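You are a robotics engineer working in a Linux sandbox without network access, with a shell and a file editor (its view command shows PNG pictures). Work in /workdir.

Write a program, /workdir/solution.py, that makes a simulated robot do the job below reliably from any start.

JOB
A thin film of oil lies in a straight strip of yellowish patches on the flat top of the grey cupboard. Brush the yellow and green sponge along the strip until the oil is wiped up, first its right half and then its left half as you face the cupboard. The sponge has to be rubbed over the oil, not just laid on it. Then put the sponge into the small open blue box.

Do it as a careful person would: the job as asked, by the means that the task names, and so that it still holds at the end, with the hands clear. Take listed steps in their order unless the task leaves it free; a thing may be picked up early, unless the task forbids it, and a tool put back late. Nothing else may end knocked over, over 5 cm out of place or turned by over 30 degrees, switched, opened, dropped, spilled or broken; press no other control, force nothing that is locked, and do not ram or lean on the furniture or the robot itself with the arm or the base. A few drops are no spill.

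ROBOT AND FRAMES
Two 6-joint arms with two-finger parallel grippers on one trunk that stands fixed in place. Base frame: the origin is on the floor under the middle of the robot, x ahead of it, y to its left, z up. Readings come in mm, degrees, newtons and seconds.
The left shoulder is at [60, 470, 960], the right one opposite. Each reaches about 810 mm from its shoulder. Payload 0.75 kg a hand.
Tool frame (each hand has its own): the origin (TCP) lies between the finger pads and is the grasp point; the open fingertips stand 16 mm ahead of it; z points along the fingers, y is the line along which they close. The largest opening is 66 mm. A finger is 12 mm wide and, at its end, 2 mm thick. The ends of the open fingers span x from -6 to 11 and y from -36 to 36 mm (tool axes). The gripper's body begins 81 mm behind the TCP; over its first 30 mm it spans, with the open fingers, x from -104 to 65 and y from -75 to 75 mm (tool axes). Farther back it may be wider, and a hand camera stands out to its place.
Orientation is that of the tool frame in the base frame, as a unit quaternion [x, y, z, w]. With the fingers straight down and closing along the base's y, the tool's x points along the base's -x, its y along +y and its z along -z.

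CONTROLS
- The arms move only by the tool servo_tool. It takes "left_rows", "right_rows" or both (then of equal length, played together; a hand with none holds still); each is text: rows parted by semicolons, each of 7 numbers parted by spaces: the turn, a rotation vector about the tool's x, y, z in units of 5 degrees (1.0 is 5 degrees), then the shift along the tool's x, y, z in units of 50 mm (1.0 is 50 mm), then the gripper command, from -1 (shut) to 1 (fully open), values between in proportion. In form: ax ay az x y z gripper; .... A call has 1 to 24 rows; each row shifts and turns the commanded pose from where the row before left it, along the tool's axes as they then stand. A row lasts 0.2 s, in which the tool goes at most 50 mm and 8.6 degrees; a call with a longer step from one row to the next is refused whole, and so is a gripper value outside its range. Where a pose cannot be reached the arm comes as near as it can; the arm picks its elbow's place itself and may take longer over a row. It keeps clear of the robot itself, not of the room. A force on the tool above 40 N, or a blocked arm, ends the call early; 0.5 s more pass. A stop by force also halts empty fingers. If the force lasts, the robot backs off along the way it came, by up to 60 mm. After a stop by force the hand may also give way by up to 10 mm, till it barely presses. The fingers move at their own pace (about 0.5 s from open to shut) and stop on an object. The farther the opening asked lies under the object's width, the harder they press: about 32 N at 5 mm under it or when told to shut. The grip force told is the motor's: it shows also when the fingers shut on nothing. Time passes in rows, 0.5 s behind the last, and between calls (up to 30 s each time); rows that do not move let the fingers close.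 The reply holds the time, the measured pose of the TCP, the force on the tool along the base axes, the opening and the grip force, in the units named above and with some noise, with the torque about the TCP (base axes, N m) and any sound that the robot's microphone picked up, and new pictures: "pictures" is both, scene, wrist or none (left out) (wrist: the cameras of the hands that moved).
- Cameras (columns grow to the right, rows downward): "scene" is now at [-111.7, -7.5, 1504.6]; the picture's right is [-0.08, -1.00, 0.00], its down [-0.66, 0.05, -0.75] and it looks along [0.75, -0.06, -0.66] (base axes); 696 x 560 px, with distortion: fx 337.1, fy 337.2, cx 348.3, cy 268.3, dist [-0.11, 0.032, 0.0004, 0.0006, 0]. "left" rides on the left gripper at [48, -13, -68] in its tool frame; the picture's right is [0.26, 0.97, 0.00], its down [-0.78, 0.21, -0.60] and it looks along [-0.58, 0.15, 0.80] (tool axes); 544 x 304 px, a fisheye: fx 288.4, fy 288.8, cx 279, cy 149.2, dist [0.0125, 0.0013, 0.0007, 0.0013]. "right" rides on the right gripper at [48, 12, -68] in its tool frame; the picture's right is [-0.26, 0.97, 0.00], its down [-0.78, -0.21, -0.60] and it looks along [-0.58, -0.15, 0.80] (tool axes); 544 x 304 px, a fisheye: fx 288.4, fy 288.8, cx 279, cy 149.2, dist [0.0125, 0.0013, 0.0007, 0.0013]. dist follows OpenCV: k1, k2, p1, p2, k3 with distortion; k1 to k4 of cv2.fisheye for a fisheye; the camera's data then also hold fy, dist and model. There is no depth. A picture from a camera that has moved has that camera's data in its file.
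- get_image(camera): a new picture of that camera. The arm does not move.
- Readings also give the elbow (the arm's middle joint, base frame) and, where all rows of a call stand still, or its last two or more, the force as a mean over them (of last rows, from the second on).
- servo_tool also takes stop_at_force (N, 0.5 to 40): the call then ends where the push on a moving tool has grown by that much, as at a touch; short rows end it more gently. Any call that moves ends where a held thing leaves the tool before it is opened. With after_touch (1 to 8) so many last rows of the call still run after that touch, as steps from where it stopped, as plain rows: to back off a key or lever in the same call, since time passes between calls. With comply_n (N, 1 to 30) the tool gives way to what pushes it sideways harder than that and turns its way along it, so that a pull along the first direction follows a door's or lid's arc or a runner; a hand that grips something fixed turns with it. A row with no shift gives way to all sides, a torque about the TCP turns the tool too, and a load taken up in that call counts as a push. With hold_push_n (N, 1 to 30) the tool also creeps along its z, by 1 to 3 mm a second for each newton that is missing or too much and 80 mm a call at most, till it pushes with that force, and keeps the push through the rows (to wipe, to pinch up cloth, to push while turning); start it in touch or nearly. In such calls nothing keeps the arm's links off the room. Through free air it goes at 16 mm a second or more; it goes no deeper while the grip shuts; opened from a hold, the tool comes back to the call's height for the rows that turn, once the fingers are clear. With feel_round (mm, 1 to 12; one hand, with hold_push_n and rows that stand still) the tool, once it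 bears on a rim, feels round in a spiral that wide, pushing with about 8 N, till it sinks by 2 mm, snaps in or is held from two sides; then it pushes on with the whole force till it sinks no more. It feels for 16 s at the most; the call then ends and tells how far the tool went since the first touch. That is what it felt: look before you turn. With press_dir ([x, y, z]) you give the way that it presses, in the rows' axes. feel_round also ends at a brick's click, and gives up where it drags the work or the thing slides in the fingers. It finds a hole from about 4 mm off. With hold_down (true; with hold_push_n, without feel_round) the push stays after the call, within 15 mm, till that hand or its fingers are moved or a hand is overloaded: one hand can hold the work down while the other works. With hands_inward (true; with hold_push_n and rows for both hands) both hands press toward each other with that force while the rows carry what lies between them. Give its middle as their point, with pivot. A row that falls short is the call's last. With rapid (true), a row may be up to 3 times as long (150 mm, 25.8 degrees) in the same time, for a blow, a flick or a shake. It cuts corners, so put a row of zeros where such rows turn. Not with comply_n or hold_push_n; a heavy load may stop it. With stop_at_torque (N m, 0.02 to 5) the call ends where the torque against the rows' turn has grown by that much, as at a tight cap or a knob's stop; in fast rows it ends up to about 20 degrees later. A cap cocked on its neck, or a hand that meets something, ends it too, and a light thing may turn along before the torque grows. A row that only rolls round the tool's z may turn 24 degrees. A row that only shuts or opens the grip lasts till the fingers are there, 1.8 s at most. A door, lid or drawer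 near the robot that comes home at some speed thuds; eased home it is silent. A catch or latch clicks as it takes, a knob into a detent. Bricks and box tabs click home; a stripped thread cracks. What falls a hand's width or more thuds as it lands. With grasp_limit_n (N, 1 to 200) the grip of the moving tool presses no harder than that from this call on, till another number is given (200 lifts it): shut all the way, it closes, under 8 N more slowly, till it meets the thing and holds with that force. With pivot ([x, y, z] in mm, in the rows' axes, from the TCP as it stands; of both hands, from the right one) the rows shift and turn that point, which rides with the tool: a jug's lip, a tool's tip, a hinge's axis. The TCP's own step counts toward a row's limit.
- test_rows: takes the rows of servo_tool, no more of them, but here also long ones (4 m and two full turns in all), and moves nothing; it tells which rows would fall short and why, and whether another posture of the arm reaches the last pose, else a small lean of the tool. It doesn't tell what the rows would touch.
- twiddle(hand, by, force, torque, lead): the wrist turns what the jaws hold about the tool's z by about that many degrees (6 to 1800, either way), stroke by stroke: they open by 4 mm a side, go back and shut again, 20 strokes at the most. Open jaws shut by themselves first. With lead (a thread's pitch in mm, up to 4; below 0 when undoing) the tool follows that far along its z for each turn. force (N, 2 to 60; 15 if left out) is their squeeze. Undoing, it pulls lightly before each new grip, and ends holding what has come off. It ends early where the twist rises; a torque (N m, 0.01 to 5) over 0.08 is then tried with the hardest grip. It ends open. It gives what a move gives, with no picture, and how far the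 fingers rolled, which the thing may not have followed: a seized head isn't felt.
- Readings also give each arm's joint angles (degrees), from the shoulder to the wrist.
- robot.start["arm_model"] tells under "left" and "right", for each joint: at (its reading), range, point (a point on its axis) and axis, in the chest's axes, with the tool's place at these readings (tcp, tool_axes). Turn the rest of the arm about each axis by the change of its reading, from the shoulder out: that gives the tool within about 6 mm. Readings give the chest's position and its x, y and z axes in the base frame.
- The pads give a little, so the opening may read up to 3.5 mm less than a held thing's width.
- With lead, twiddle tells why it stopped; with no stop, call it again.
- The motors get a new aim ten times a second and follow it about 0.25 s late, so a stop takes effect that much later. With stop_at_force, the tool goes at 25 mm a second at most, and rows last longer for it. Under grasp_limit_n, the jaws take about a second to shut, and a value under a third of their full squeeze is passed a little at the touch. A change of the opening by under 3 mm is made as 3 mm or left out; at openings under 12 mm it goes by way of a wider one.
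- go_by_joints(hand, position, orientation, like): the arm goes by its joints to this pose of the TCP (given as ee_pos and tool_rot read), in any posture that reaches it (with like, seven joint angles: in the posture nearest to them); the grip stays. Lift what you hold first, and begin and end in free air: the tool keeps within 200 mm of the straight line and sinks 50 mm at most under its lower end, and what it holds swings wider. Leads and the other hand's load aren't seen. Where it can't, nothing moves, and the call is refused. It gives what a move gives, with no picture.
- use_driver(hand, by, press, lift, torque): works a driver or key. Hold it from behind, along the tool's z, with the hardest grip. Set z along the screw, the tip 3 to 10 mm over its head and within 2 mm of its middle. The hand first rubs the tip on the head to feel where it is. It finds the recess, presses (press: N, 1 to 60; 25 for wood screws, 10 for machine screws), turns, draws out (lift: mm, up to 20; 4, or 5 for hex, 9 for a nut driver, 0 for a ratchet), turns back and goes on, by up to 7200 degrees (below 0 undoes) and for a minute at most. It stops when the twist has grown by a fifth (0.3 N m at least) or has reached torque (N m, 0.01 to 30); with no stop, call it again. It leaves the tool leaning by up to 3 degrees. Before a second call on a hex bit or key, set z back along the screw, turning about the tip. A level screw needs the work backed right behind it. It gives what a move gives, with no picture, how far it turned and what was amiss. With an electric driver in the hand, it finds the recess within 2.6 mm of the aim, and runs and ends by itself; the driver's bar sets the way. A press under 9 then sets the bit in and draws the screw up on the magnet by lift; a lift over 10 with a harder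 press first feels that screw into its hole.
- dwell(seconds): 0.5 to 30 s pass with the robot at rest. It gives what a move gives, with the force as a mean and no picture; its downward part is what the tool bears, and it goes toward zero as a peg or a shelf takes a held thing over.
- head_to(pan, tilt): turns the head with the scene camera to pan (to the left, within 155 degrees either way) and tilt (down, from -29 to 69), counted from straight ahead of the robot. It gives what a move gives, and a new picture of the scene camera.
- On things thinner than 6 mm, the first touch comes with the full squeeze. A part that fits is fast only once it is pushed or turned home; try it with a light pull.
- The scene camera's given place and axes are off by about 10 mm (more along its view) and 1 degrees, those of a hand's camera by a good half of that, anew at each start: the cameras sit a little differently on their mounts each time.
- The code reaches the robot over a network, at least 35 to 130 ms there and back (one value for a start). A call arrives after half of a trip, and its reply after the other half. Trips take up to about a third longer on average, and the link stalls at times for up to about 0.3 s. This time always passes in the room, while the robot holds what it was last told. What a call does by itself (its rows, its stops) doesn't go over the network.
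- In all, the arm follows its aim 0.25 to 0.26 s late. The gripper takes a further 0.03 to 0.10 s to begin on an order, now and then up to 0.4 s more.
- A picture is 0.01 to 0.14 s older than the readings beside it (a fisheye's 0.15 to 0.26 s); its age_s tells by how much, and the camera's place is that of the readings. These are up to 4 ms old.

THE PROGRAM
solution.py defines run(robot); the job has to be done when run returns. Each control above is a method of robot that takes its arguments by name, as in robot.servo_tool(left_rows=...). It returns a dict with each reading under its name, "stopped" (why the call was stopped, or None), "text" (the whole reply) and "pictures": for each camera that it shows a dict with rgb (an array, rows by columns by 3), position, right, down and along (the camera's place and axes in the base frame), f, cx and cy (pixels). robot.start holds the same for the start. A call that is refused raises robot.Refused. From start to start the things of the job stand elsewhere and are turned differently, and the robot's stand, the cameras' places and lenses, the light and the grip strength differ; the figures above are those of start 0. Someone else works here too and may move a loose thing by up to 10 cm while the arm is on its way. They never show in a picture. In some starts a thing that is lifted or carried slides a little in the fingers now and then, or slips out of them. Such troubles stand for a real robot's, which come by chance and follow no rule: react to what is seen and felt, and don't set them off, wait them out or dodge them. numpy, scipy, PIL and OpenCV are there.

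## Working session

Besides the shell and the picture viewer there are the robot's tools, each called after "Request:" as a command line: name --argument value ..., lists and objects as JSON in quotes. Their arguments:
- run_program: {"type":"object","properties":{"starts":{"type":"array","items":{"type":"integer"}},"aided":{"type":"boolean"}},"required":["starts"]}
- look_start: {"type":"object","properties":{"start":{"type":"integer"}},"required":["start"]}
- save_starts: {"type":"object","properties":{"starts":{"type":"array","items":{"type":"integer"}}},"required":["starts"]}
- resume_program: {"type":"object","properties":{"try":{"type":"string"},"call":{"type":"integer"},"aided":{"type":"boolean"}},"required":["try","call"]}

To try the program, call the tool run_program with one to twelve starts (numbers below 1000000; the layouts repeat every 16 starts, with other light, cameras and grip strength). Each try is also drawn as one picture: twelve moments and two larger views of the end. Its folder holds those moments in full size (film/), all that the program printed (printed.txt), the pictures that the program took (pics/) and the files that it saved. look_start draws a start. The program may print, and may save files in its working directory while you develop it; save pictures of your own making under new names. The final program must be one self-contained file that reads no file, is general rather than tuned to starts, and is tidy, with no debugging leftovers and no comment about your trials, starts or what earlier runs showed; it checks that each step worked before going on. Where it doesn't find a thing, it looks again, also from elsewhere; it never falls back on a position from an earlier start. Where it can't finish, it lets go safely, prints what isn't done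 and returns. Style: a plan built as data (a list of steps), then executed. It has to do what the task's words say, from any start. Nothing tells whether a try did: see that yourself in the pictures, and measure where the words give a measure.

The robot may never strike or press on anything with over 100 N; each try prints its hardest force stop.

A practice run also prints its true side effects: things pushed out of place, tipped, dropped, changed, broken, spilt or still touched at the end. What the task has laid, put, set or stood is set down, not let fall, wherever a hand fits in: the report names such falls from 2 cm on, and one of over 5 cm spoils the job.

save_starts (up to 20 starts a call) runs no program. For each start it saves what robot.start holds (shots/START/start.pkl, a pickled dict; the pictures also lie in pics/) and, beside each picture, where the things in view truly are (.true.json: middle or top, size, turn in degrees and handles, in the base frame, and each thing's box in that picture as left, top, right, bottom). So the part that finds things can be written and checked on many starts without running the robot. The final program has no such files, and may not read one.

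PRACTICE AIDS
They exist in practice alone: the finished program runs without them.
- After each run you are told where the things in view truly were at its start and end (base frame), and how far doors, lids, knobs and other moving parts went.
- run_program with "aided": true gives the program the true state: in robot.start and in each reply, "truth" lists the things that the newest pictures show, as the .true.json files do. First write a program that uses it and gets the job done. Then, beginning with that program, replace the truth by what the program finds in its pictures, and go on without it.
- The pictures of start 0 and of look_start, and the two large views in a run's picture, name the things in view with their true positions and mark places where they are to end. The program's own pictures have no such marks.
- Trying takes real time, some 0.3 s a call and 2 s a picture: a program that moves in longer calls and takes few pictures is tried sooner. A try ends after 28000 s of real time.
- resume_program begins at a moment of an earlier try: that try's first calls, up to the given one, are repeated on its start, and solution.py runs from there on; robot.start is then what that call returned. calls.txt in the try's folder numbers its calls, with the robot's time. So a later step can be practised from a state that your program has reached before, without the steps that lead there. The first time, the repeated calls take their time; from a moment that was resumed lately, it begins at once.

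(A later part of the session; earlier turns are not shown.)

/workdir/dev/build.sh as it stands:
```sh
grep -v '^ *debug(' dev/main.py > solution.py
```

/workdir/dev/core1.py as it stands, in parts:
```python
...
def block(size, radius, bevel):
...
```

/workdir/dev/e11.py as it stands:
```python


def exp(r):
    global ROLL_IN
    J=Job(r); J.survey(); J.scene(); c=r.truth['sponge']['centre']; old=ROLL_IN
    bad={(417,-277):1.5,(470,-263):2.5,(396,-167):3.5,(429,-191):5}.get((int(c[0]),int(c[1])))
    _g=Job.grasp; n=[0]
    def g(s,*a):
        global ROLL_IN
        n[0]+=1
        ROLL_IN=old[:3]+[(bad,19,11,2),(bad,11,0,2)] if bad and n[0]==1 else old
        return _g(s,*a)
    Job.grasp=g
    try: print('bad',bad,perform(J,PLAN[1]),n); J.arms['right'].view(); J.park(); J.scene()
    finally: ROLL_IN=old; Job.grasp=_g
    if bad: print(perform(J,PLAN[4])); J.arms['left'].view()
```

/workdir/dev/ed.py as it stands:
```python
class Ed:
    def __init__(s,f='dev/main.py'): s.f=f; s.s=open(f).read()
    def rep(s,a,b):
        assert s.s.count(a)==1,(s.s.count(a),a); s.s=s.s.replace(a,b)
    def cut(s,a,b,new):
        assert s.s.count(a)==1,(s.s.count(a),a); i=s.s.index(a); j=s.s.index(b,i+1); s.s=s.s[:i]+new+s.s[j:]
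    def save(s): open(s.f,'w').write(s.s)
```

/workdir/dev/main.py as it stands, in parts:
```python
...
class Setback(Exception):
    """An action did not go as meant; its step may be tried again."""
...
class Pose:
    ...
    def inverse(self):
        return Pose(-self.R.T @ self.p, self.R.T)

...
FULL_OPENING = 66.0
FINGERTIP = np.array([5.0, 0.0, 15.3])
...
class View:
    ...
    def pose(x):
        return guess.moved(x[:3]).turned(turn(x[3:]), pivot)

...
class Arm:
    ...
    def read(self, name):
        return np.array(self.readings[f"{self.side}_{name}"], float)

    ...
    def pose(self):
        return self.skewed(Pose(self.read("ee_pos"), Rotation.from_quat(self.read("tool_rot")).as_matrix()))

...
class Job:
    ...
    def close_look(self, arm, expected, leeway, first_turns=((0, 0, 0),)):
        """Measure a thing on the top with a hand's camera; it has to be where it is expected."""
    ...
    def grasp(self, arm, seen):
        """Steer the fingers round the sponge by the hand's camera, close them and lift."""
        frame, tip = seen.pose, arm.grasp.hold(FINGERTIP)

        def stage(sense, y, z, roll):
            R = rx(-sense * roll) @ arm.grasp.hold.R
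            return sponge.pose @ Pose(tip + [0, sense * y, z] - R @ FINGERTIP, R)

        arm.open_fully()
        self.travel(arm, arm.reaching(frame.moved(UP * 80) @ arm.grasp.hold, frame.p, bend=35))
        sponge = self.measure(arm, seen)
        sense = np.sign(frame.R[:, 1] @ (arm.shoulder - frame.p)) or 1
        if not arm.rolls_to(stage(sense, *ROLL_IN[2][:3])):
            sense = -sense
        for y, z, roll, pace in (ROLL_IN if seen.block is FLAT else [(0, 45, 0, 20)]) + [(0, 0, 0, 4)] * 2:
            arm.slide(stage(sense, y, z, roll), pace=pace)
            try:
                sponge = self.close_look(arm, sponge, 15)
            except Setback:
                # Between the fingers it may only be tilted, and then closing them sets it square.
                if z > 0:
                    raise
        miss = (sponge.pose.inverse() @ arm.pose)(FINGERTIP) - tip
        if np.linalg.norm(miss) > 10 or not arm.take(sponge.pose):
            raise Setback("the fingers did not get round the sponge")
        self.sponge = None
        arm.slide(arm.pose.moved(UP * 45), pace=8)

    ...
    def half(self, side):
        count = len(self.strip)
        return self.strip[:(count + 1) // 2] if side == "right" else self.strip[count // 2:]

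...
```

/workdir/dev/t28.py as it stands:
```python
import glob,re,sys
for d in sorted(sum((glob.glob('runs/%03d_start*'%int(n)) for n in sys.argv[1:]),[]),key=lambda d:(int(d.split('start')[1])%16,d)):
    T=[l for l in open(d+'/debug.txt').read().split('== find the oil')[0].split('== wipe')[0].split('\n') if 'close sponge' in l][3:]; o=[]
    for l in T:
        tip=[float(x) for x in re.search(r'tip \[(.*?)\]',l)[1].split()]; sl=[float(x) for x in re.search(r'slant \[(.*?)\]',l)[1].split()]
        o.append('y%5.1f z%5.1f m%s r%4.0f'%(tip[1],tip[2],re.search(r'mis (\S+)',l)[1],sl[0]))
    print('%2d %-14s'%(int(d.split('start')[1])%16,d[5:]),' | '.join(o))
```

Request:
run_program --starts '[1013,5,101,213,4,1012,9,201,0,1,8,15]' --aided true

```text
start 1013: the program ran to its end; ended at 59 s after 42 calls; force stops 0; side effects: sponge is still touched; sponge was laid on the spill, not wiped over it; picture: runs/027_start1013/film.png
truly, at the start (base frame, mm): sponge middle [370.0, -142.0, 916.0]; sample box middle [470.0, 331.0, 940.0], turned -88.0 degrees
truly, at the end (base frame, mm): sponge middle [419.0, -201.0, 1073.0]; sample box middle [470.0, 331.0, 940.0], turned -88.0 degrees
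bad None True [1]

start 5: the program ran to its end; ended at 56 s after 41 calls; force stops 0; side effects: sponge is still touched; sponge was laid on the spill, not wiped over it; picture: runs/027_start5/film.png
truly, at the start (base frame, mm): sponge middle [370.0, -142.0, 916.0]; sample box middle [470.0, 331.0, 940.0], turned -88.0 degrees
truly, at the end (base frame, mm): sponge middle [421.0, -204.0, 1073.0]; sample box middle [470.0, 331.0, 940.0], turned -88.0 degrees
bad None True [1]

start 101: the program ran to its end; ended at 56 s after 42 calls; force stops 0; side effects: sponge is still touched; sponge was laid on the spill, not wiped over it; picture: runs/027_start101/film.png
truly, at the start (base frame, mm): sponge middle [370.0, -142.0, 916.0]; sample box middle [470.0, 331.0, 940.0], turned -88.0 degrees
truly, at the end (base frame, mm): sponge middle [420.0, -204.0, 1072.0]; sample box middle [470.0, 331.0, 940.0], turned -88.0 degrees
bad None True [1]

start 213: the program ran to its end; ended at 65 s after 42 calls; force stops 0; side effects: sponge is still touched; sponge was laid on the spill, not wiped over it; picture: runs/027_start213/film.png
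truly, at the start (base frame, mm): sponge middle [370.0, -142.0, 916.0]; sample box middle [470.0, 331.0, 940.0], turned -88.0 degrees
truly, at the end (base frame, mm): sponge middle [419.0, -202.0, 1074.0]; sample box middle [470.0, 331.0, 940.0], turned -88.0 degrees
bad None True [1]

start 4: the program ran to its end; ended at 59 s after 42 calls; force stops 0; side effects: sponge is still touched; sponge was laid on the spill, not wiped over it; picture: runs/027_start4/film.png
truly, at the start (base frame, mm): sponge middle [408.0, -291.0, 916.0]; sample box middle [428.0, 302.0, 940.0], turned 79.0 degrees
truly, at the end (base frame, mm): sponge middle [419.0, -202.0, 1068.0]; sample box middle [428.0, 302.0, 940.0], turned 79.0 degrees
bad None True [1]

start 1012: the program ran to its end; ended at 62 s after 42 calls; force stops 0; side effects: sponge is still touched; sponge was laid on the spill, not wiped over it; picture: runs/027_start1012/film.png
truly, at the start (base frame, mm): sponge middle [408.0, -291.0, 916.0]; sample box middle [428.0, 302.0, 940.0], turned 79.0 degrees
truly, at the end (base frame, mm): sponge middle [419.0, -200.0, 1068.0]; sample box middle [428.0, 302.0, 940.0], turned 79.0 degrees
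bad None True [1]

start 9: the program ran to its end; ended at 46 s after 41 calls; force stops 0; side effects: sponge is still touched; sponge was laid on the spill, not wiped over it; picture: runs/027_start9/film.png
truly, at the start (base frame, mm): sponge middle [422.0, -240.0, 916.0]; sample box middle [408.0, 276.0, 940.0], turned -97.0 degrees
truly, at the end (base frame, mm): sponge middle [419.0, -203.0, 1067.0]; sample box middle [408.0, 276.0, 940.0], turned -97.0 degrees
bad None True [1]

start 201: the program ran to its end; ended at 48 s after 40 calls; force stops 0; side effects: sponge is still touched; sponge was laid on the spill, not wiped over it; picture: runs/027_start201/film.png
truly, at the start (base frame, mm): sponge middle [422.0, -240.0, 916.0]; sample box middle [408.0, 276.0, 940.0], turned -97.0 degrees
truly, at the end (base frame, mm): sponge middle [419.0, -202.0, 1065.0]; sample box middle [408.0, 276.0, 940.0], turned -97.0 degrees
bad None True [1]

start 0: the program ran to its end; ended at 147 s after 103 calls; force stops 0; side effects: sponge is still touched; sponge was laid on the spill, not wiped over it; picture: runs/027_start0/film.png
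truly, at the start (base frame, mm): sponge middle [417.0, -277.0, 916.0]; sample box middle [483.0, 262.0, 940.0], turned -15.0 degrees
truly, at the end (base frame, mm): sponge middle [432.0, 6.0, 1058.0]; sample box middle [483.0, 262.0, 940.0], turned -15.0 degrees
Setback in 'pick up the sponge': the fingers did not get round the sponge
bad 1.5 True [2]
True

start 1: the program ran to its end; ended at 139 s after 97 calls; force stops 0; side effects: sponge is still touched; sponge was laid on the spill, not wiped over it; picture: runs/027_start1/film.png
truly, at the start (base frame, mm): sponge middle [470.0, -263.0, 916.0]; sample box middle [471.0, 248.0, 940.0], turned -143.0 degrees
truly, at the end (base frame, mm): sponge middle [432.0, 0.0, 1061.0]; sample box middle [471.0, 248.0, 940.0], turned -143.0 degrees
Setback in 'pick up the sponge': the fingers did not get round the sponge
bad 2.5 True [2]
True

start 8: the program ran to its end; ended at 164 s after 104 calls; force stops 0; side effects: sponge is still touched; sponge was laid on the spill, not wiped over it; picture: runs/027_start8/film.png
truly, at the start (base frame, mm): sponge middle [396.0, -167.0, 916.0]; sample box middle [583.0, 242.0, 940.0], turned 118.0 degrees
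truly, at the end (base frame, mm): sponge middle [431.0, 0.0, 1059.0]; sample box middle [583.0, 242.0, 940.0], turned 118.0 degrees
Setback in 'pick up the sponge': the fingers did not get round the sponge
bad 3.5 True [2]
True

start 15: the program ran to its end; ended at 141 s after 99 calls; force stops 0; side effects: sponge is still touched; sponge was laid on the spill, not wiped over it; picture: runs/027_start15/film.png
truly, at the start (base frame, mm): sponge middle [429.0, -191.0, 916.0]; sample box middle [589.0, 285.0, 940.0], turned -18.0 degrees
truly, at the end (base frame, mm): sponge middle [426.0, 5.0, 1060.0]; sample box middle [589.0, 285.0, 940.0], turned -18.0 degrees
Setback in 'pick up the sponge': the fingers did not get round the sponge
bad 5 True [2]
True
```

```bash
cd /workdir; python3 dev/t28.py 27 2>&1 | cut -c1-330; for s in 0 1 8 15; do echo == $s; grep -A40 'pick up' runs/027_start$s/debug.txt | grep -v shows | cut -c1-200 | sed -n 6,40p; done
```

```text
 0 027_start0     y -5.6 z 14.0 m0.28 r   0 | y -0.8 z 14.4 m0.27 r   0 | y -2.5 z  5.9 m0.53 r  -5 | y  1.5 z -9.7 m1.30 r -24 | y-13.6 z  4.5 m0.90 r  -5 | y -8.2 z -6.8 m2.09 r  -0 | y  6.6 z 73.0 m0.43 r   0 | y -7.4 z 46.6 m0.45 r  -1 | y -5.1 z 29.2 m0.39 r   1 | y -5.3 z 12.9 m0.40 r  -1 | y -0.2 z 15.6 m0.48 r   0 | y  0
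 1 027_start1     y  5.7 z 14.7 m0.31 r  -0 | y  2.8 z 13.8 m0.30 r  -0 | y  3.3 z  5.7 m0.42 r   5 | y  3.9 z-10.3 m0.84 r  10 | y 20.2 z -5.4 m0.68 r  -4 | y-21.1 z -8.6 m1.99 r   0 | y -0.9 z 74.4 m0.28 r   0 | y  4.0 z 45.8 m0.29 r  -0 | y  4.5 z 28.1 m0.33 r  -1 | y  4.3 z 13.7 m0.33 r  -1 | y  0.1 z 14.3 m0.31 r  -1 | y -0
 4 027_start1012  y -5.3 z 13.8 m0.63 r  -2 | y -0.1 z 13.2 m0.28 r  -0 | y  0.6 z  7.6 m0.30 r   0 | y  0.5 z -4.3 m0.40 r   0 | y -0.5 z -5.3 m0.49 r   0
 4 027_start4     y -4.9 z 14.7 m0.63 r  -2 | y  0.3 z 14.9 m0.31 r   0 | y  0.9 z  6.8 m0.31 r   0 | y  0.3 z -4.8 m0.55 r   0 | y -0.2 z -5.9 m0.59 r   0
 5 027_start101   y  4.9 z 14.4 m0.31 r   1 | y -0.0 z 10.0 m0.29 r   0 | y -0.7 z  5.6 m0.31 r  -0 | y  0.1 z -0.6 m0.31 r  -0 | y -0.4 z -6.9 m0.46 r  -0
 5 027_start1013  y  4.8 z 14.5 m0.26 r   1 | y -0.0 z 11.2 m0.26 r   0 | y -0.7 z  5.3 m0.30 r   0 | y -0.1 z -1.8 m0.44 r  -0 | y -0.3 z -4.5 m0.47 r   0
 5 027_start213   y  3.1 z 13.6 m0.29 r   1 | y -0.1 z 10.4 m0.27 r   0 | y -0.4 z  5.4 m0.30 r   0 | y  0.1 z -0.4 m0.33 r   0 | y -0.5 z -5.5 m0.48 r   0
 5 027_start5     y  4.3 z 14.8 m0.30 r   0 | y  0.0 z 12.5 m0.31 r   0 | y -0.9 z  3.6 m0.36 r  -0 | y  0.2 z -1.4 m0.33 r  -0 | y  0.4 z -5.0 m0.45 r  -0
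 8 027_start8     y -4.5 z 11.8 m0.45 r  -3 | y -4.1 z 14.7 m0.53 r  -1 | y -4.3 z  6.4 m0.52 r  -6 | y  1.3 z 18.6 m1.05 r   7 | y -0.6 z -4.9 m2.29 r  -0 | y-27.9 z  5.2 m1.07 r  -2 | y -3.9 z 76.9 m0.27 r   0 | y  5.4 z 45.6 m0.27 r  -1 | y  5.0 z 27.9 m0.27 r  -0 | y  6.2 z 13.8 m0.29 r  -0 | y  0.5 z 11.5 m0.32 r  -0 | y -0
 9 027_start201   y  6.5 z 13.6 m0.29 r  -0 | y  0.3 z 14.5 m0.26 r   0 | y -0.6 z  8.5 m0.32 r   0 | y -0.2 z -6.0 m0.42 r  -1 | y -0.2 z -4.8 m0.39 r  -1
 9 027_start9     y  5.7 z 14.2 m0.32 r   0 | y  0.4 z 14.2 m0.30 r   1 | y -0.8 z  9.2 m0.35 r  -0 | y -0.3 z -6.2 m0.42 r  -0 | y  0.2 z -6.1 m0.40 r  -0
15 027_start15    y  5.5 z 13.8 m0.28 r   1 | y  4.8 z 14.3 m0.28 r   1 | y  4.8 z  6.5 m0.41 r   5 | y -0.0 z -6.6 m0.86 r  27 | y 19.4 z-11.1 m0.90 r  -0 | y -4.4 z 69.5 m0.37 r   2 | y  2.6 z 47.2 m0.36 r  -2 | y  4.5 z 29.7 m0.32 r  -2 | y  5.3 z 14.9 m0.40 r  -1 | y  0.4 z 13.5 m0.30 r  -2 | y -0.6 z  6.1 m0.36 r  -1 | y -0
== 0
[21] aligned [ -4.2  -1.4 -15.1   0.2  -0.7  -0.7] 901.65
[23] close sponge15 [ 421.2 -282.5  919.4] hd -59.7 mis 0.26 ERR [ 4.2 -5.5  3.4] tip [-0.6 -6.  46.6] slant [ 0.2 -1.   0. ]
[25] close sponge15 [ 421.4 -282.1  919.7] hd -60.0 mis 0.37 ERR [ 4.4 -5.1  3.7] tip [ 1.4 -5.7 28.7] slant [ 0.2 -1.3 -0.2]
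[27] close sponge15 [ 421.2 -281.5  919.2] hd -59.9 mis 0.28 ERR [ 4.2 -4.5  3.2] tip [-0.  -5.6 14. ] slant [ 0.1 -1.2  0.1]
[29] close sponge15 [ 421.9 -281.3  919.9] hd -60.1 mis 0.27 ERR [ 3.9 -5.3  3.9] tip [-1.2 -0.8 14.4] slant [ 0.2 -1.1 -0.2]
[31] close sponge15 [ 422.7 -280.6  921.7] hd -61.0 mis 0.53 ERR [ 3.7 -4.6  4.7] tip [ 1.1 -2.5  5.9] slant [-4.7  0.5 -0.9]
[33] close sponge15 [ 425.  -277.9  927.1] hd -59.1 mis 1.30 ERR [ 2.  -2.9  3.1] tip [ 1.4  1.5 -9.7] slant [-23.8  -5.1   0.9]
[35] close sponge15 [ 426.1 -266.8  909.2] hd -51.5 mis 0.90 ERR [  0.1  10.2 -23.8] tip [  8.1 -13.6   4.5] slant [-4.7 -0.8  9.5]
[35] close sponge15 [ 427.4 -276.2  921.7] hd -44.2 mis 2.09 ERR [  1.4   0.8 -11.3] tip [-1.1 -8.2 -6.8] slant [-0.   0.1 16.8]
[36] >> Setback in 'pick up the sponge': the fingers did not get round the sponge
[55] == pick up the sponge
[57] cands [(32, 0.3, 0.0), (47, 0.98, 0.0)]
[57] found sponge sponge32 [ 424.2 -286.5  933.7] hd -53.3 mis 0.30 ERR [ 3.2 -6.5  0.7]
[64] cands [(15, 0.3, 0.0)]
[64] found sponge sponge15 [ 467.2 -260.7  917.2] hd -57.1 mis 0.30 ERR [ 8.2 -5.7  1.2]
[68] close sponge15 [ 461.9 -259.1  922.9] hd -56.5 mis 0.43 ERR [ 2.9 -4.1  6.9] tip [ 2.8  6.6 73. ] slant [0.5 0.8 0.6]
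[69] skew right [ 0.  -2.8 -3.2] sponge15 [ 461.9 -260.4  923.1] hd -57.1 mis 0.43 ERR [ 2.9 -5.4  7.1] gap 7.95
[71] close sponge15 [ 461.7 -261.3  920.7] hd -56.9 mis 0.45 ERR [ 2.7 -6.3  4.7] tip [ 1.4 -7.4 46.6] slant [-1.  -1.1  0.2]
[73] close sponge15 [ 461.9 -260.8  921. ] hd -57.2 mis 0.39 ERR [ 2.9 -5.8  5. ] tip [ 1.  -5.1 29.2] slant [ 1.3 -1.8 -0.3]
[75] close sponge15 [ 462.  -260.2  920.6] hd -57.3 mis 0.40 ERR [ 3.  -5.2  4.6] tip [ 0.1 -5.3 12.9] slant [-0.8 -2.4 -0.2]
[77] close sponge15 [ 466.2 -257.3  920.7] hd -58.9 mis 0.48 ERR [ 3.2 -5.3  3.7] tip [-0.5 -0.2 15.6] slant [ 0.4 -2.7 -1.6]
[79] close sponge15 [ 471.7 -254.3  921.1] hd -59.0 mis 0.48 ERR [ 3.7 -4.3  5.1] tip [0.2 0.6 5.9] slant [ 0.6 -2.4 -0. ]
[81] close sponge15 [ 471.1 -254.3  920.6] hd -59.0 mis 0.58 ERR [ 3.1 -4.3  4.6] tip [ 0.6 -0.4 -5.8] slant [ 0.5 -2.2  0. ]
[83] close sponge15 [ 471.1 -254.3  920.7] hd -59.0 mis 0.58 ERR [ 3.1 -4.3  4.7] tip [ 0.6  0.1 -5.8] slant [ 0.7 -2.3 -0. ]
[84]    STOP 84 stopped in row 2 (right hand): the held thing left the tool; the commanded pose is now the 0.10 9.40
[86] >> bad 1.50 True [2]
[90] == pass the sponge to the left hand
[93] handover [ 2.5 -4.9 10.8] [-1.4  4.3 -1.3] 1.37
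[95] handover [-7.8 -1.3  4.1] [ 0.6  1.9 -1.2] 1.59
[97] handover [ 2.6  2.7 -1.4] [-0.6 -1.4  1.3] 1.77
[98]    STOP 98 stopped in row 5 (left hand): the held thing left the tool; the commanded pose is now the  8.30 9.20
[102] >> True
== 1
[20] aligned [ 1.5  3.2 -1.9 -0.5  0.2  0.6] 899.96
[22] close sponge15 [ 468.3 -261.4  914.8] hd 90.0 mis 0.33 ERR [-1.7  1.6 -1.2] tip [-1.8  3.8 43.8] slant [-0.3  0.1  0.2]
[24] close sponge15 [ 468.1 -260.6  914.8] hd 90.2 mis 0.30 ERR [-1.9  2.4 -1.2] tip [ 1.3  3.7 29.2] slant [-1.  -0.   0.2]
[26] close sponge15 [ 467.8 -261.1  915. ] hd 90.3 mis 0.31 ERR [-2.2  1.9 -1. ] tip [ 0.5  5.7 14.7] slant [-0.5 -0.2  0.1]
[28] close sponge15 [ 468.  -261.2  914.6] hd 90.2 mis 0.30 ERR [-2.   1.8 -1.4] tip [ 0.1  2.8 13.8] slant [-0.4 -0.3 -0.1]
[30] close sponge15 [ 469.2 -261.4  916.6] hd 90.0 mis 0.42 ERR [-1.8  1.6 -0.4] tip [-0.6  3.3  5.7] slant [ 5.  -0.3 -0.2]
[32] close sponge15 [ 476.  -259.9  923.7] hd 99.6 mis 0.84 ERR [-0.   3.1  0.7] tip [  1.3   3.9 -10.3] slant [ 9.5 13.3  8.4]
[34] close sponge15 [ 484.7 -273.8  914.6] hd 78.7 mis 0.68 ERR [  2.7 -10.8 -20.4] tip [ 8.4 20.2 -5.4] slant [ -3.8  -0.1 -11.3]
[34] close sponge15 [ 446.  -258.8  916.5] hd 83.2 mis 1.99 ERR [-36.    4.2 -18.5] tip [ -0.3 -21.1  -8.6] slant [ 0.   0.1 -6.8]
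[35] >> Setback in 'pick up the sponge': the fingers did not get round the sponge
[53] == pick up the sponge
[55] cands [(15, 0.94, 0.0), (32, 0.26, 0.0)]
[55] found sponge sponge32 [ 468.9 -260.   932. ] hd 85.2 mis 0.26 ERR [-1.1  0.  -1. ]
[62] cands [(15, 0.3, 0.04), (32, 0.72, 0.47)]
[62] found sponge sponge15 [ 422.6 -254.3  915.5] hd 84.8 mis 0.30 ERR [-0.4  0.7 -0.5]
[65] close sponge15 [ 422.4 -254.8  914.2] hd 85.7 mis 0.28 ERR [-0.6  0.2 -1.8] tip [-3.  -0.9 74.4] slant [0.1 0.2 0.9]
[66] skew right [ 0.9 -1.2 -0.7] sponge15 [ 422.8 -254.6  914.3] hd 84.8 mis 0.28 ERR [-0.2  0.4 -1.7] gap 1.35
[68] close sponge15 [ 422.1 -253.9  914.5] hd 85.0 mis 0.29 ERR [-0.9  1.1 -1.5] tip [-0.7  4.  45.8] slant [-0.4 -0.1  0.2]
[70] close sponge15 [ 421.8 -254.   914.8] hd 85.1 mis 0.33 ERR [-1.2  1.  -1.2] tip [ 0.5  4.5 28.1] slant [-1.  -0.4  0.1]
[72] close sponge15 [ 421.4 -253.4  915.1] hd 85.2 mis 0.33 ERR [-1.6  1.6 -0.9] tip [ 0.5  4.3 13.7] slant [-0.6 -0.5  0.1]
[74] close sponge15 [ 425.1 -253.8  915.1] hd 86.6 mis 0.31 ERR [-1.9  1.2 -0.9] tip [-0.6  0.1 14.3] slant [-0.9 -0.4  1.4]
[76] close sponge15 [ 430.7 -254.3  914.9] hd 86.9 mis 0.33 ERR [-2.3  0.7 -1.1] tip [ 0.6 -0.9  6.1] slant [-0.3 -0.6  0.3]
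[78] close sponge15 [ 431.2 -254.1  914.9] hd 86.9 mis 0.35 ERR [-1.8  0.9 -1.1] tip [-0.3 -0.1 -4.9] slant [-0.4 -0.5  0. ]
[80] close sponge15 [ 431.1 -254.3  915.2] hd 87.0 mis 0.37 ERR [-1.9  0.7 -0.8] tip [ 0.3 -0.  -4.8] slant [-0.3 -0.6  0.1]
[82] >> bad 2.50 True [2]
[85] == pass the sponge to the left hand
[88] handover [6.6 1.  3.3] [ 3.7 -2.6 -1. ] 1.33
[90] handover [-3.4 -1.9 -1.7] [ 2.2  1.3 -0.8] 1.55
[92] handover [-3.7 -4.   0.4] [-2.5  1.2 -0.2] 1.79
[96] >> True
== 8
[20] aligned [  1.8  -2.1 -21.4   0.4  -0.2  -0.2] 900.94
[22] close sponge15 [ 398.7 -169.4  916.1] hd 16.1 mis 0.58 ERR [ 2.7 -2.4  0.1] tip [ 0.3 -6.4 43.6] slant [-2.8  1.7  0.7]
[24] close sponge15 [ 398.6 -168.8  915.5] hd 15.6 mis 0.42 ERR [ 2.6 -1.8 -0.5] tip [ 1.2 -4.  32.2] slant [-1.   0.7 -0.5]
[26] close sponge15 [ 399.  -169.1  916.3] hd 16.0 mis 0.45 ERR [ 3.  -2.1  0.3] tip [-1.6 -4.5 11.8] slant [-2.6  1.2  0.4]
[28] close sponge15 [ 399.  -168.9  915.8] hd 15.6 mis 0.53 ERR [ 3.  -1.9 -0.2] tip [ 1.7 -4.1 14.7] slant [-1.2  0.6 -0.4]
[30] close sponge15 [ 399.2 -167.4  918.5] hd 16.3 mis 0.52 ERR [ 4.2 -1.4  0.5] tip [-0.4 -4.3  6.4] slant [-5.5 -1.1  0.6]
[32] close sponge15 [ 385.9 -173.1  894.8] hd 32.9 mis 1.05 ERR [-13.1 -15.1 -38.2] tip [14.9  1.3 18.6] slant [ 6.6  0.5 16.6]
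[32] close sponge15 [ 399.2 -164.6  918.4] hd 39.5 mis 2.29 ERR [  0.2  -6.6 -14.6] tip [-1.1 -0.6 -4.9] slant [-0.   0.1 23.1]
[34] close sponge15 [ 376.4 -152.9  903. ] hd 32.2 mis 1.07 ERR [-19.6   0.1 -30. ] tip [  9.6 -27.9   5.2] slant [-2.2 -2.5 15.8]
[35] >> Setback in 'pick up the sponge': the fingers did not get round the sponge
[54] == pick up the sponge
[56] cands [(32, 0.26, 0.17)]
[56] found sponge sponge32 [ 406.1 -169.7  932.9] hd 26.6 mis 0.26 ERR [ 6.1 -2.7 -0.1]
[63] cands [(15, 0.27, 0.05), (32, 1.09, 0.42)]
[63] found sponge sponge15 [ 425.7 -205.3  916.4] hd 30.3 mis 0.27 ERR [ 4.7 -0.3  0.4]
[68] close sponge15 [ 422.4 -205.8  914.9] hd 30.5 mis 0.27 ERR [ 1.4 -0.8 -1.1] tip [ 2.  -3.9 76.9] slant [0.2 0.6 0.2]
[69] skew right [-0.8 -0.5  3.4] sponge15 [ 423.4 -205.7  915. ] hd 30.3 mis 0.27 ERR [ 2.4 -0.7 -1. ] gap 3.76
[71] close sponge15 [ 424.9 -205.6  916.5] hd 30.3 mis 0.27 ERR [ 3.9 -0.6  0.5] tip [-1.1  5.4 45.6] slant [-0.6  0.1 -0.1]
[73] close sponge15 [ 425.1 -205.7  917. ] hd 30.4 mis 0.27 ERR [ 4.1 -0.7  1. ] tip [ 0.2  5.  27.9] slant [-0.5 -0.6  0.2]
[75] close sponge15 [ 424.9 -205.7  917. ] hd 30.4 mis 0.29 ERR [ 3.9 -0.7  1. ] tip [ 0.2  6.2 13.8] slant [-0.5 -0.7  0. ]
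[77] close sponge15 [ 427.4 -210.6  917. ] hd 30.9 mis 0.32 ERR [ 3.4 -0.6  1. ] tip [-0.2  0.5 11.5] slant [-0.5 -0.6  0.4]
[79] close sponge15 [ 430.1 -215.7  915.3] hd 31.7 mis 0.28 ERR [ 1.1 -0.7 -0.7] tip [-0.  -0.7  7. ] slant [0.1 0.4 0.8]
[81] close sponge15 [ 430.3 -216.   914.9] hd 31.7 mis 0.32 ERR [ 1.3 -1.  -1.1] tip [-0.1  0.1 -1.7] slant [0.  0.3 0. ]
[83] close sponge15 [ 430.6 -216.1  915.1] hd 31.5 mis 0.43 ERR [ 1.6 -1.1 -0.9] tip [ 1.2  0.  -3.8] slant [-0.2  0.3 -0.3]
[84]    STOP 84 stopped in row 1 (right hand): the held thing left the tool; the commanded pose is now the 0.10 9.00
[86] >> bad 3.50 True [2]
[90] == pass the sponge to the left hand
[93] handover [ 5.9 -1.9 10.7] [ 1.5  3.  -0.2] 1.58
[95] handover [-8.1 -4.1  3.9] [ 2.5  2.6 -4.6] 1.73
[97] handover [ 2.5  2.3 -3.3] [-1.4 -1.4  1.2] 2.04
[98]    STOP 98 stopped in row 2 (left hand): the held thing left the tool; the commanded pose is now the  8.30 8.60
[99]    STOP 99 stopped in row 1 (left hand): the held thing left the tool; the commanded pose is now the  8.00 8.70
[103] >> True
== 15
[20] aligned [ 1.8  1.5  2.4 -0.1  0.3  0.8] 902.67
[22] close sponge15 [ 430.3 -191.7  919.3] hd 76.1 mis 0.27 ERR [ 1.3 -0.7  3.3] tip [ 0.5  4.7 47.1] slant [-0.4 -0.6 -0.2]
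[24] close sponge15 [ 430.6 -191.9  919.6] hd 76.1 mis 0.26 ERR [ 1.6 -0.9  3.6] tip [ 1.2  5.6 28.3] slant [-0.  -0.7  0. ]
[26] close sponge15 [ 430.8 -192.   919.9] hd 76.0 mis 0.28 ERR [ 1.8 -1.   3.9] tip [ 0.9  5.5 13.8] slant [ 0.6 -0.8 -0.1]
[28] close sponge15 [ 431.2 -191.8  920.3] hd 75.9 mis 0.28 ERR [ 2.2 -0.8  4.3] tip [-0.6  4.8 14.3] slant [ 0.6 -0.9 -0. ]
[30] close sponge15 [ 432.4 -192.2  921.8] hd 76.2 mis 0.41 ERR [ 2.4 -1.2  4.8] tip [0.4 4.8 6.5] slant [5.  0.5 0.3]
[32] close sponge15 [ 436.7 -194.   925.5] hd 79.5 mis 0.86 ERR [ 0.7 -1.   1.5] tip [ 1.5 -0.  -6.6] slant [27.4  5.4  2. ]
[34] close sponge15 [ 439.  -209.1  922.9] hd 46.8 mis 0.90 ERR [  4.  -11.1 -12.1] tip [  4.8  19.4 -11.1] slant [ -0.4  -0.7 -29.4]
[35] >> Setback in 'pick up the sponge': the fingers did not get round the sponge
[53] == pick up the sponge
[55] cands [(15, 0.54, 0.04), (32, 0.33, 0.0)]
[55] found sponge sponge32 [ 424.8 -189.4  934.7] hd 61.2 mis 0.33 ERR [ 0.8 -0.4  1.7]
[62] cands [(15, 0.32, 0.0), (32, 0.55, 0.07)]
[62] found sponge sponge15 [ 471.1 -213.1  918.2] hd 60.9 mis 0.32 ERR [ 5.1 -2.1  2.2]
[65] close sponge15 [ 467.7 -211.8  922.7] hd 63.7 mis 0.37 ERR [ 1.7 -0.8  6.7] tip [-0.9 -4.4 69.5] slant [1.5 0.2 2.7]
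[66] skew right [-4.5 -2.3  2.8] sponge15 [ 470.4 -212.7  922.6] hd 60.9 mis 0.37 ERR [ 4.4 -1.7  6.6] gap 5.78
[68] close sponge15 [ 469.5 -213.1  921.2] hd 60.8 mis 0.36 ERR [ 3.5 -2.1  5.2] tip [ 1.4  2.6 47.2] slant [-2.2 -0.7 -0.1]
[70] close sponge15 [ 469.3 -213.7  920.4] hd 60.7 mis 0.32 ERR [ 3.3 -2.7  4.4] tip [ 0.3  4.5 29.7] slant [-2.5 -1.4 -0.2]
[72] close sponge15 [ 469.  -213.9  919.9] hd 60.7 mis 0.40 ERR [ 3.  -2.9  3.9] tip [ 0.9  5.3 14.9] slant [-1.4 -1.6  0. ]
[74] close sponge15 [ 473.2 -215.7  920. ] hd 61.4 mis 0.30 ERR [ 3.2 -2.7  4. ] tip [ 0.4  0.4 13.5] slant [-1.6 -1.7  0.7]
[76] close sponge15 [ 479.2 -217.8  921.3] hd 64.0 mis 0.36 ERR [ 4.2 -2.8  5.3] tip [-0.8 -0.6  6.1] slant [-1.1 -1.5  2.6]
[78] close sponge15 [ 479.4 -217.4  921.2] hd 64.1 mis 0.42 ERR [ 3.4 -1.4  5.2] tip [-0.9 -0.3 -4.4] slant [-1.3 -1.3  0. ]
[80] close sponge15 [ 479.5 -217.3  920.9] hd 63.6 mis 0.42 ERR [ 3.5 -1.3  4.9] tip [-0.4 -0.3 -5.3] slant [-1.5 -1.2 -0.4]
[81]    STOP 81 stopped in row 2 (right hand): the held thing left the tool; the commanded pose is now the 0.00 9.20
[83] >> bad 5 True [2]
[86] == pass the sponge to the left hand
[89] handover [-10.2  -1.7  -9.4] [0.5 8.5 0.3] 1.67
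[91] handover [-5.1  0.4  4. ] [ 0.5 -1.6 -1.4] 1.62
[93] handover [ 1.6  0.4 -2.2] [-0.3 -1.6  0.1] 1.73
[94]    STOP 94 stopped in row 4 (left hand): the held thing left the tool; the commanded pose is now the  9.70 9.20
[98] >> True
```

```bash
cd /workdir; python3 - <<'E'
exec(open('dev/ed.py').read())
e=Ed()
e.cut('''            try:
                sponge = self.close_look(arm, sponge, 15)''','''        if np.linalg.norm(miss) > 10''','''            sponge = self.close_look(arm, sponge, 15)
            miss = (sponge.pose.inverse() @ arm.pose)(FINGERTIP) - tip
            if not roll and abs(miss[1]) + sponge.block.half[1] > FULL_OPENING / 2 + 0.7:
                raise Setback("a finger is over the sponge's edge")
''')
e.save()
E
cat dev/main.py dev/h2.py dev/e11.py > solution.py
```

```text
(no output)
```

Request:
run_program --starts '[0,1,8,15]' --aided true

```text
start 0: the program ran to its end; ended at 80 s after 55 calls; force stops 0; side effects: sponge is still touched; sponge was laid on the spill, not wiped over it; picture: runs/028_start0/film.png
truly, at the start (base frame, mm): sponge middle [417.0, -277.0, 916.0]; sample box middle [483.0, 262.0, 940.0], turned -15.0 degrees
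truly, at the end (base frame, mm): sponge middle [430.0, 2.0, 1058.0]; sample box middle [483.0, 262.0, 940.0], turned -15.0 degrees
bad 1.5 True [1]
True

start 1: the program ran to its end; ended at 116 s after 84 calls; force stops 0; side effects: sponge is still touched; sponge was laid on the spill, not wiped over it; picture: runs/028_start1/film.png
truly, at the start (base frame, mm): sponge middle [470.0, -263.0, 916.0]; sample box middle [471.0, 248.0, 940.0], turned -143.0 degrees
truly, at the end (base frame, mm): sponge middle [434.0, -1.0, 1060.0]; sample box middle [471.0, 248.0, 940.0], turned -143.0 degrees
Setback in 'pick up the sponge': a finger is over the sponge's edge
bad 2.5 True [2]
True

start 8: the program ran to its end; ended at 141 s after 89 calls; force stops 0; side effects: sponge is still touched; sponge was laid on the spill, not wiped over it; picture: runs/028_start8/film.png
truly, at the start (base frame, mm): sponge middle [396.0, -167.0, 916.0]; sample box middle [583.0, 242.0, 940.0], turned 118.0 degrees
truly, at the end (base frame, mm): sponge middle [432.0, -4.0, 1063.0]; sample box middle [583.0, 242.0, 940.0], turned 118.0 degrees
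Setback in 'pick up the sponge': a finger is over the sponge's edge
bad 3.5 True [2]
True

start 15: the program ran to its end; ended at 116 s after 86 calls; force stops 0; side effects: sponge is still touched; sponge was laid on the spill, not wiped over it; picture: runs/028_start15/film.png
truly, at the start (base frame, mm): sponge middle [429.0, -191.0, 916.0]; sample box middle [589.0, 285.0, 940.0], turned -18.0 degrees
truly, at the end (base frame, mm): sponge middle [431.0, 6.0, 1054.0]; sample box middle [589.0, 285.0, 940.0], turned -18.0 degrees
Setback in 'pick up the sponge': a finger is over the sponge's edge
bad 5 True [2]
True
```

```bash
cd /workdir; grep -c 'sponge32' runs/028_start*/debug.txt; sh dev/build.sh; grep -c debug solution.py; awk 'length>110' solution.py | wc -l; tail -c 50 solution.py | xxd | tail -1; python3 -m pyflakes solution.py 2>&1 | head; python3 -c "import solution"; cp solution.py dev/final_v2.py; rm -rf __pycache__
```

```text
runs/028_start0/debug.txt:0
runs/028_start1/debug.txt:0
runs/028_start15/debug.txt:0
runs/028_start8/debug.txt:0
0
0
python3.13: No module named pyflakesbash: xxd: command not found
```

Request:
run_program --starts '[1020,1021,1022,1023,1024,1025,1026,1027,1028,1029,1030,1031]'

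```text
start 1020: the program ran to its end; ended at 214 s after 101 calls; force stops 0; side effects: none; picture: runs/029_start1020/film.png
truly, at the start (base frame, mm): sponge middle [402.0, -245.0, 916.0]; sample box middle [499.0, 415.0, 940.0], turned -104.0 degrees
truly, at the end (base frame, mm): sponge middle [501.0, 421.0, 936.0]; sample box middle [501.0, 414.0, 940.0], turned -104.0 degrees
Done: the oil is wiped up and the sponge is in the box.

start 1021: the program ran to its end; ended at 195 s after 98 calls; force stops 0; side effects: none; picture: runs/029_start1021/film.png
truly, at the start (base frame, mm): sponge middle [506.0, -90.0, 916.0]; sample box middle [598.0, 317.0, 940.0], turned -24.0 degrees
truly, at the end (base frame, mm): sponge middle [600.0, 324.0, 936.0]; sample box middle [594.0, 317.0, 940.0], turned -26.0 degrees
Done: the oil is wiped up and the sponge is in the box.

start 1022: the program ran to its end; ended at 202 s after 102 calls; force stops 0; side effects: none; picture: runs/029_start1022/film.png
truly, at the start (base frame, mm): sponge middle [495.0, -190.0, 916.0]; sample box middle [486.0, 256.0, 940.0], turned -79.0 degrees
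truly, at the end (base frame, mm): sponge middle [491.0, 244.0, 936.0]; sample box middle [482.0, 255.0, 940.0], turned -79.0 degrees
Done: the oil is wiped up and the sponge is in the box.

start 1023: the program ran to its end; ended at 208 s after 97 calls; force stops 0; side effects: none; picture: runs/029_start1023/film.png
truly, at the start (base frame, mm): sponge middle [429.0, -191.0, 916.0]; sample box middle [589.0, 285.0, 940.0], turned -18.0 degrees
truly, at the end (base frame, mm): sponge middle [613.0, 287.0, 936.0]; sample box middle [589.0, 285.0, 940.0], turned -18.0 degrees
Done: the oil is wiped up and the sponge is in the box.

start 1024: the program ran to its end; ended at 210 s after 101 calls; force stops 0; side effects: none; picture: runs/029_start1024/film.png
truly, at the start (base frame, mm): sponge middle [417.0, -277.0, 916.0]; sample box middle [483.0, 262.0, 940.0], turned -15.0 degrees
truly, at the end (base frame, mm): sponge middle [475.0, 255.0, 936.0]; sample box middle [481.0, 261.0, 940.0], turned -14.0 degrees
Done: the oil is wiped up and the sponge is in the box.

start 1025: the program ran to its end; ended at 209 s after 104 calls; force stops 0; side effects: none; picture: runs/029_start1025/film.png
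truly, at the start (base frame, mm): sponge middle [470.0, -263.0, 916.0]; sample box middle [471.0, 248.0, 940.0], turned -143.0 degrees
truly, at the end (base frame, mm): sponge middle [475.0, 254.0, 936.0]; sample box middle [475.0, 248.0, 940.0], turned -144.0 degrees
Done: the oil is wiped up and the sponge is in the box.

start 1026: the program ran to its end; ended at 198 s after 102 calls; force stops 0; side effects: none; picture: runs/029_start1026/film.png
truly, at the start (base frame, mm): sponge middle [396.0, -178.0, 916.0]; sample box middle [406.0, 317.0, 940.0], turned -85.0 degrees
truly, at the end (base frame, mm): sponge middle [401.0, 313.0, 936.0]; sample box middle [402.0, 319.0, 940.0], turned -85.0 degrees
Done: the oil is wiped up and the sponge is in the box.

start 1027: the program ran to its end; ended at 213 s after 102 calls; force stops 0; side effects: none; picture: runs/029_start1027/film.png
truly, at the start (base frame, mm): sponge middle [411.0, -145.0, 916.0]; sample box middle [442.0, 306.0, 940.0], turned -118.0 degrees
truly, at the end (base frame, mm): sponge middle [444.0, 304.0, 936.0]; sample box middle [442.0, 306.0, 940.0], turned -118.0 degrees
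Done: the oil is wiped up and the sponge is in the box.

start 1028: the program ran to its end; ended at 212 s after 106 calls; force stops 0; side effects: none; picture: runs/029_start1028/film.png
truly, at the start (base frame, mm): sponge middle [408.0, -291.0, 916.0]; sample box middle [428.0, 302.0, 940.0], turned 79.0 degrees
truly, at the end (base frame, mm): sponge middle [434.0, 304.0, 936.0]; sample box middle [432.0, 299.0, 940.0], turned 79.0 degrees
Done: the oil is wiped up and the sponge is in the box.

start 1029: the program ran to its end; ended at 220 s after 107 calls; force stops 0; side effects: none; picture: runs/029_start1029/film.png
truly, at the start (base frame, mm): sponge middle [370.0, -142.0, 916.0]; sample box middle [470.0, 331.0, 940.0], turned -88.0 degrees
truly, at the end (base frame, mm): sponge middle [472.0, 330.0, 936.0]; sample box middle [470.0, 331.0, 940.0], turned -88.0 degrees
Done: the oil is wiped up and the sponge is in the box.

start 1030: the program ran to its end; ended at 201 s after 99 calls; force stops 0; side effects: none; picture: runs/029_start1030/film.png
truly, at the start (base frame, mm): sponge middle [509.0, -274.0, 916.0]; sample box middle [496.0, 347.0, 940.0], turned -99.0 degrees
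truly, at the end (base frame, mm): sponge middle [500.0, 349.0, 936.0]; sample box middle [500.0, 345.0, 940.0], turned -99.0 degrees
Done: the oil is wiped up and the sponge is in the box.

start 1031: the program ran to its end; ended at 223 s after 103 calls; force stops 0; side effects: none; picture: runs/029_start1031/film.png
truly, at the start (base frame, mm): sponge middle [495.0, -297.0, 916.0]; sample box middle [580.0, 324.0, 940.0], turned 136.0 degrees
truly, at the end (base frame, mm): sponge middle [577.0, 326.0, 936.0]; sample box middle [579.0, 325.0, 940.0], turned 135.0 degrees
Done: the oil is wiped up and the sponge is in the box.
```

View /workdir/runs/029_start1029/film.png

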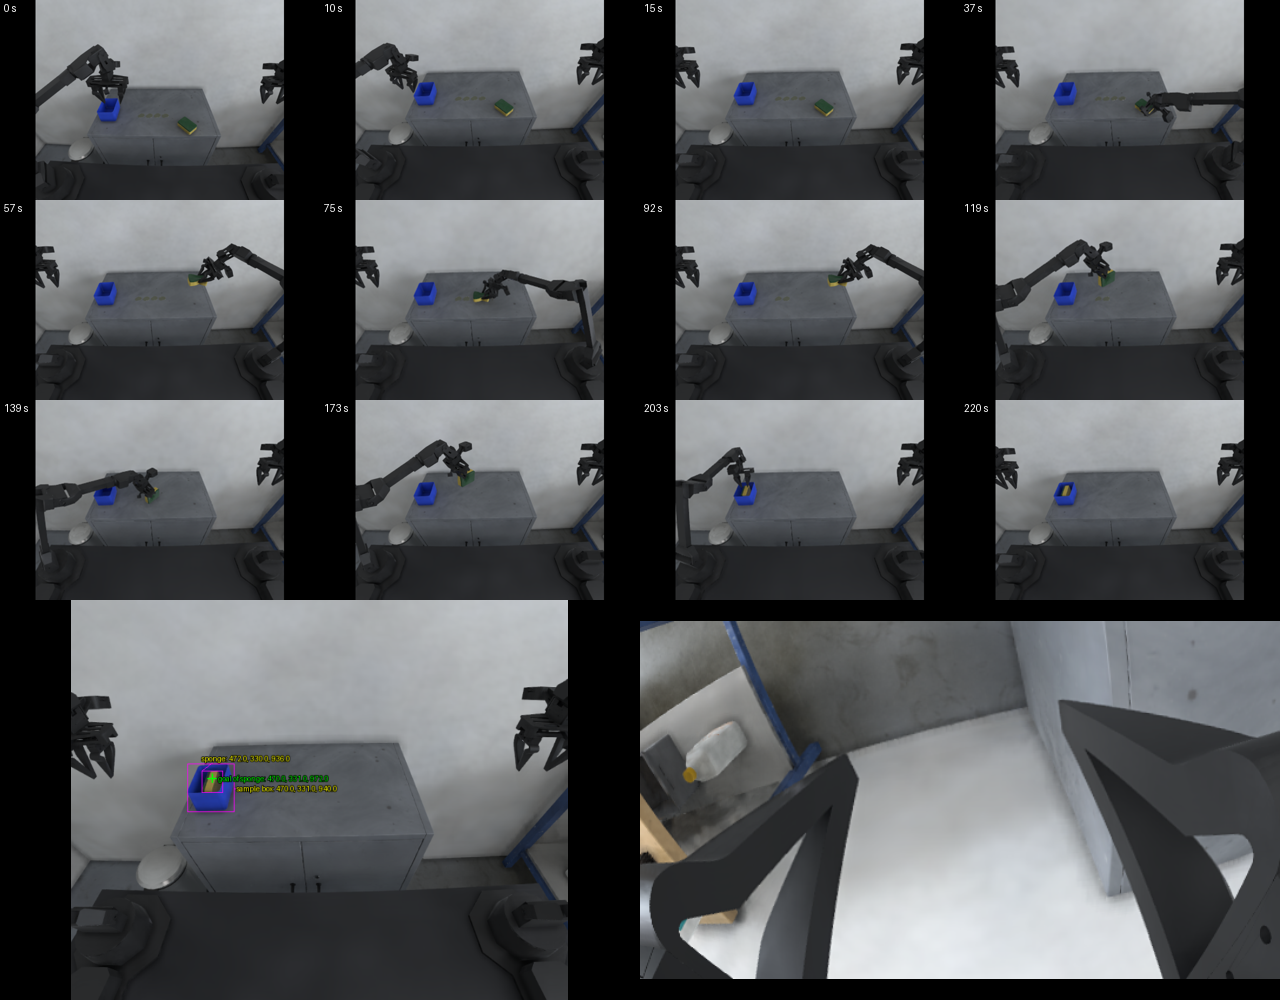

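```bash
cd /workdir; ls runs/029_start1029/pics | grep png | tr '\n' ' '; cat runs/029_start1029/pics/000_scene.json; echo; cat runs/029_start1029/pics/$(ls runs/029_start1029/pics | grep scene.json | tail -1); ls runs/029_start1029/film; cat dev/t24.py
```

```text
000_left.png 000_right.png 000_scene.png 001_scene.png 002_right.png 003_left.png 006_scene.png 008_left.png 009_scene.png 011_left.png 012_scene.png 014_scene.png 015_scene.png 016_scene.png 017_scene.png 023_right.png 024_scene.png 026_right.png 028_right.png 030_right.png 033_right.png 035_right.png 037_right.png 039_right.png 047_scene.png 048_scene.png 051_scene.png 063_scene.png 067_left.png 069_left.png 071_left.png 081_scene.png 084_scene.png 098_scene.png 099_scene.png 104_scene.png 127_left.png 131_scene.png 132_scene.png {"position": [-109.1, 2.5, 1509.4], "right": [0.0262, -0.9997, 0.0], "down": [-0.6202, -0.0162, -0.7843], "along": [0.784, 0.0205, -0.6204], "f": 366.0, "cx": 348.3, "cy": 268.3, "fy": 366.0, "dist": [-0.11, 0.032, 0.0004, 0.0006, 0], "model": "radial", "age_s": 0.044}
{"position": [-115.0, 0.0, 1498.4], "right": [0.0007, -1.0, 0.0], "down": [-0.7069, -0.0005, -0.7074], "along": [0.7074, 0.0005, -0.7069], "f": 366.0, "cx": 348.3, "cy": 268.3, "fy": 366.0, "dist": [-0.11, 0.032, 0.0004, 0.0006, 0], "model": "radial", "age_s": 0.048}00_0s.png
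01_10s.png
02_15s.png
03_37s.png
04_57s.png
05_75s.png
06_92s.png
07_119s.png
08_139s.png
09_173s.png
10_203s.png
11_220s.png
# oil maps: at start, after right wipe, after left wipe
exec(open('dev/ld.py').read())
debug=lambda *a:None
rows=[]
for d in sorted(sum((glob.glob('runs/%03d_start*'%int(n)) for n in sys.argv[1:]),[]),key=lambda d:int(d.split('start')[1])):
    L=pickle.load(open(d+'/log.pkl','rb')); T=open(d+'/debug.txt').read().split('\n')
    idx=lambda k:[int(l[1:l.index(']')]) for l in T if k in l]
    I=idx('found oil')[:1]+idx('oil right')[:1]+idx('oil left')[:1]; ims=[]; strip=None; ar=[]
    for i in I:
        p=L[i][2]['pictures']['scene']; v=View(p,camera_pose(p))
        if strip is None: strip=find_strip(v,900)
        P,Y,B=oil_map(v,900); c=strip.mean(0); ix,iy=int((c[0]-250)/2.5),int((c[1]+450)/2.5)
        ar.append([Y[np.linalg.norm(P-s,axis=2)<25].sum() for s in strip])
        im=np.clip(Y[ix-16:ix+16,iy-48:iy+48][::-1,::-1]/0.25*255,0,255).astype(np.uint8)
        ims.append(cv2.resize(cv2.applyColorMap(im,cv2.COLORMAP_JET)[...,::-1],None,fx=3,fy=3))
    while len(ims)<3: ims.append(ims[0]*0)
    im=np.vstack(ims).copy(); cv2.putText(im,d.split('start')[1],(3,15),0,.6,(255,255,255),2); im[-2:]=255; im[:,-2:]=255; rows.append(im)
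    ar=np.array(ar); print(d,(100*ar[1:]/ar[0]).round().astype(int).tolist())
sheet(rows,4 if len(rows)<=12 else 6)
```

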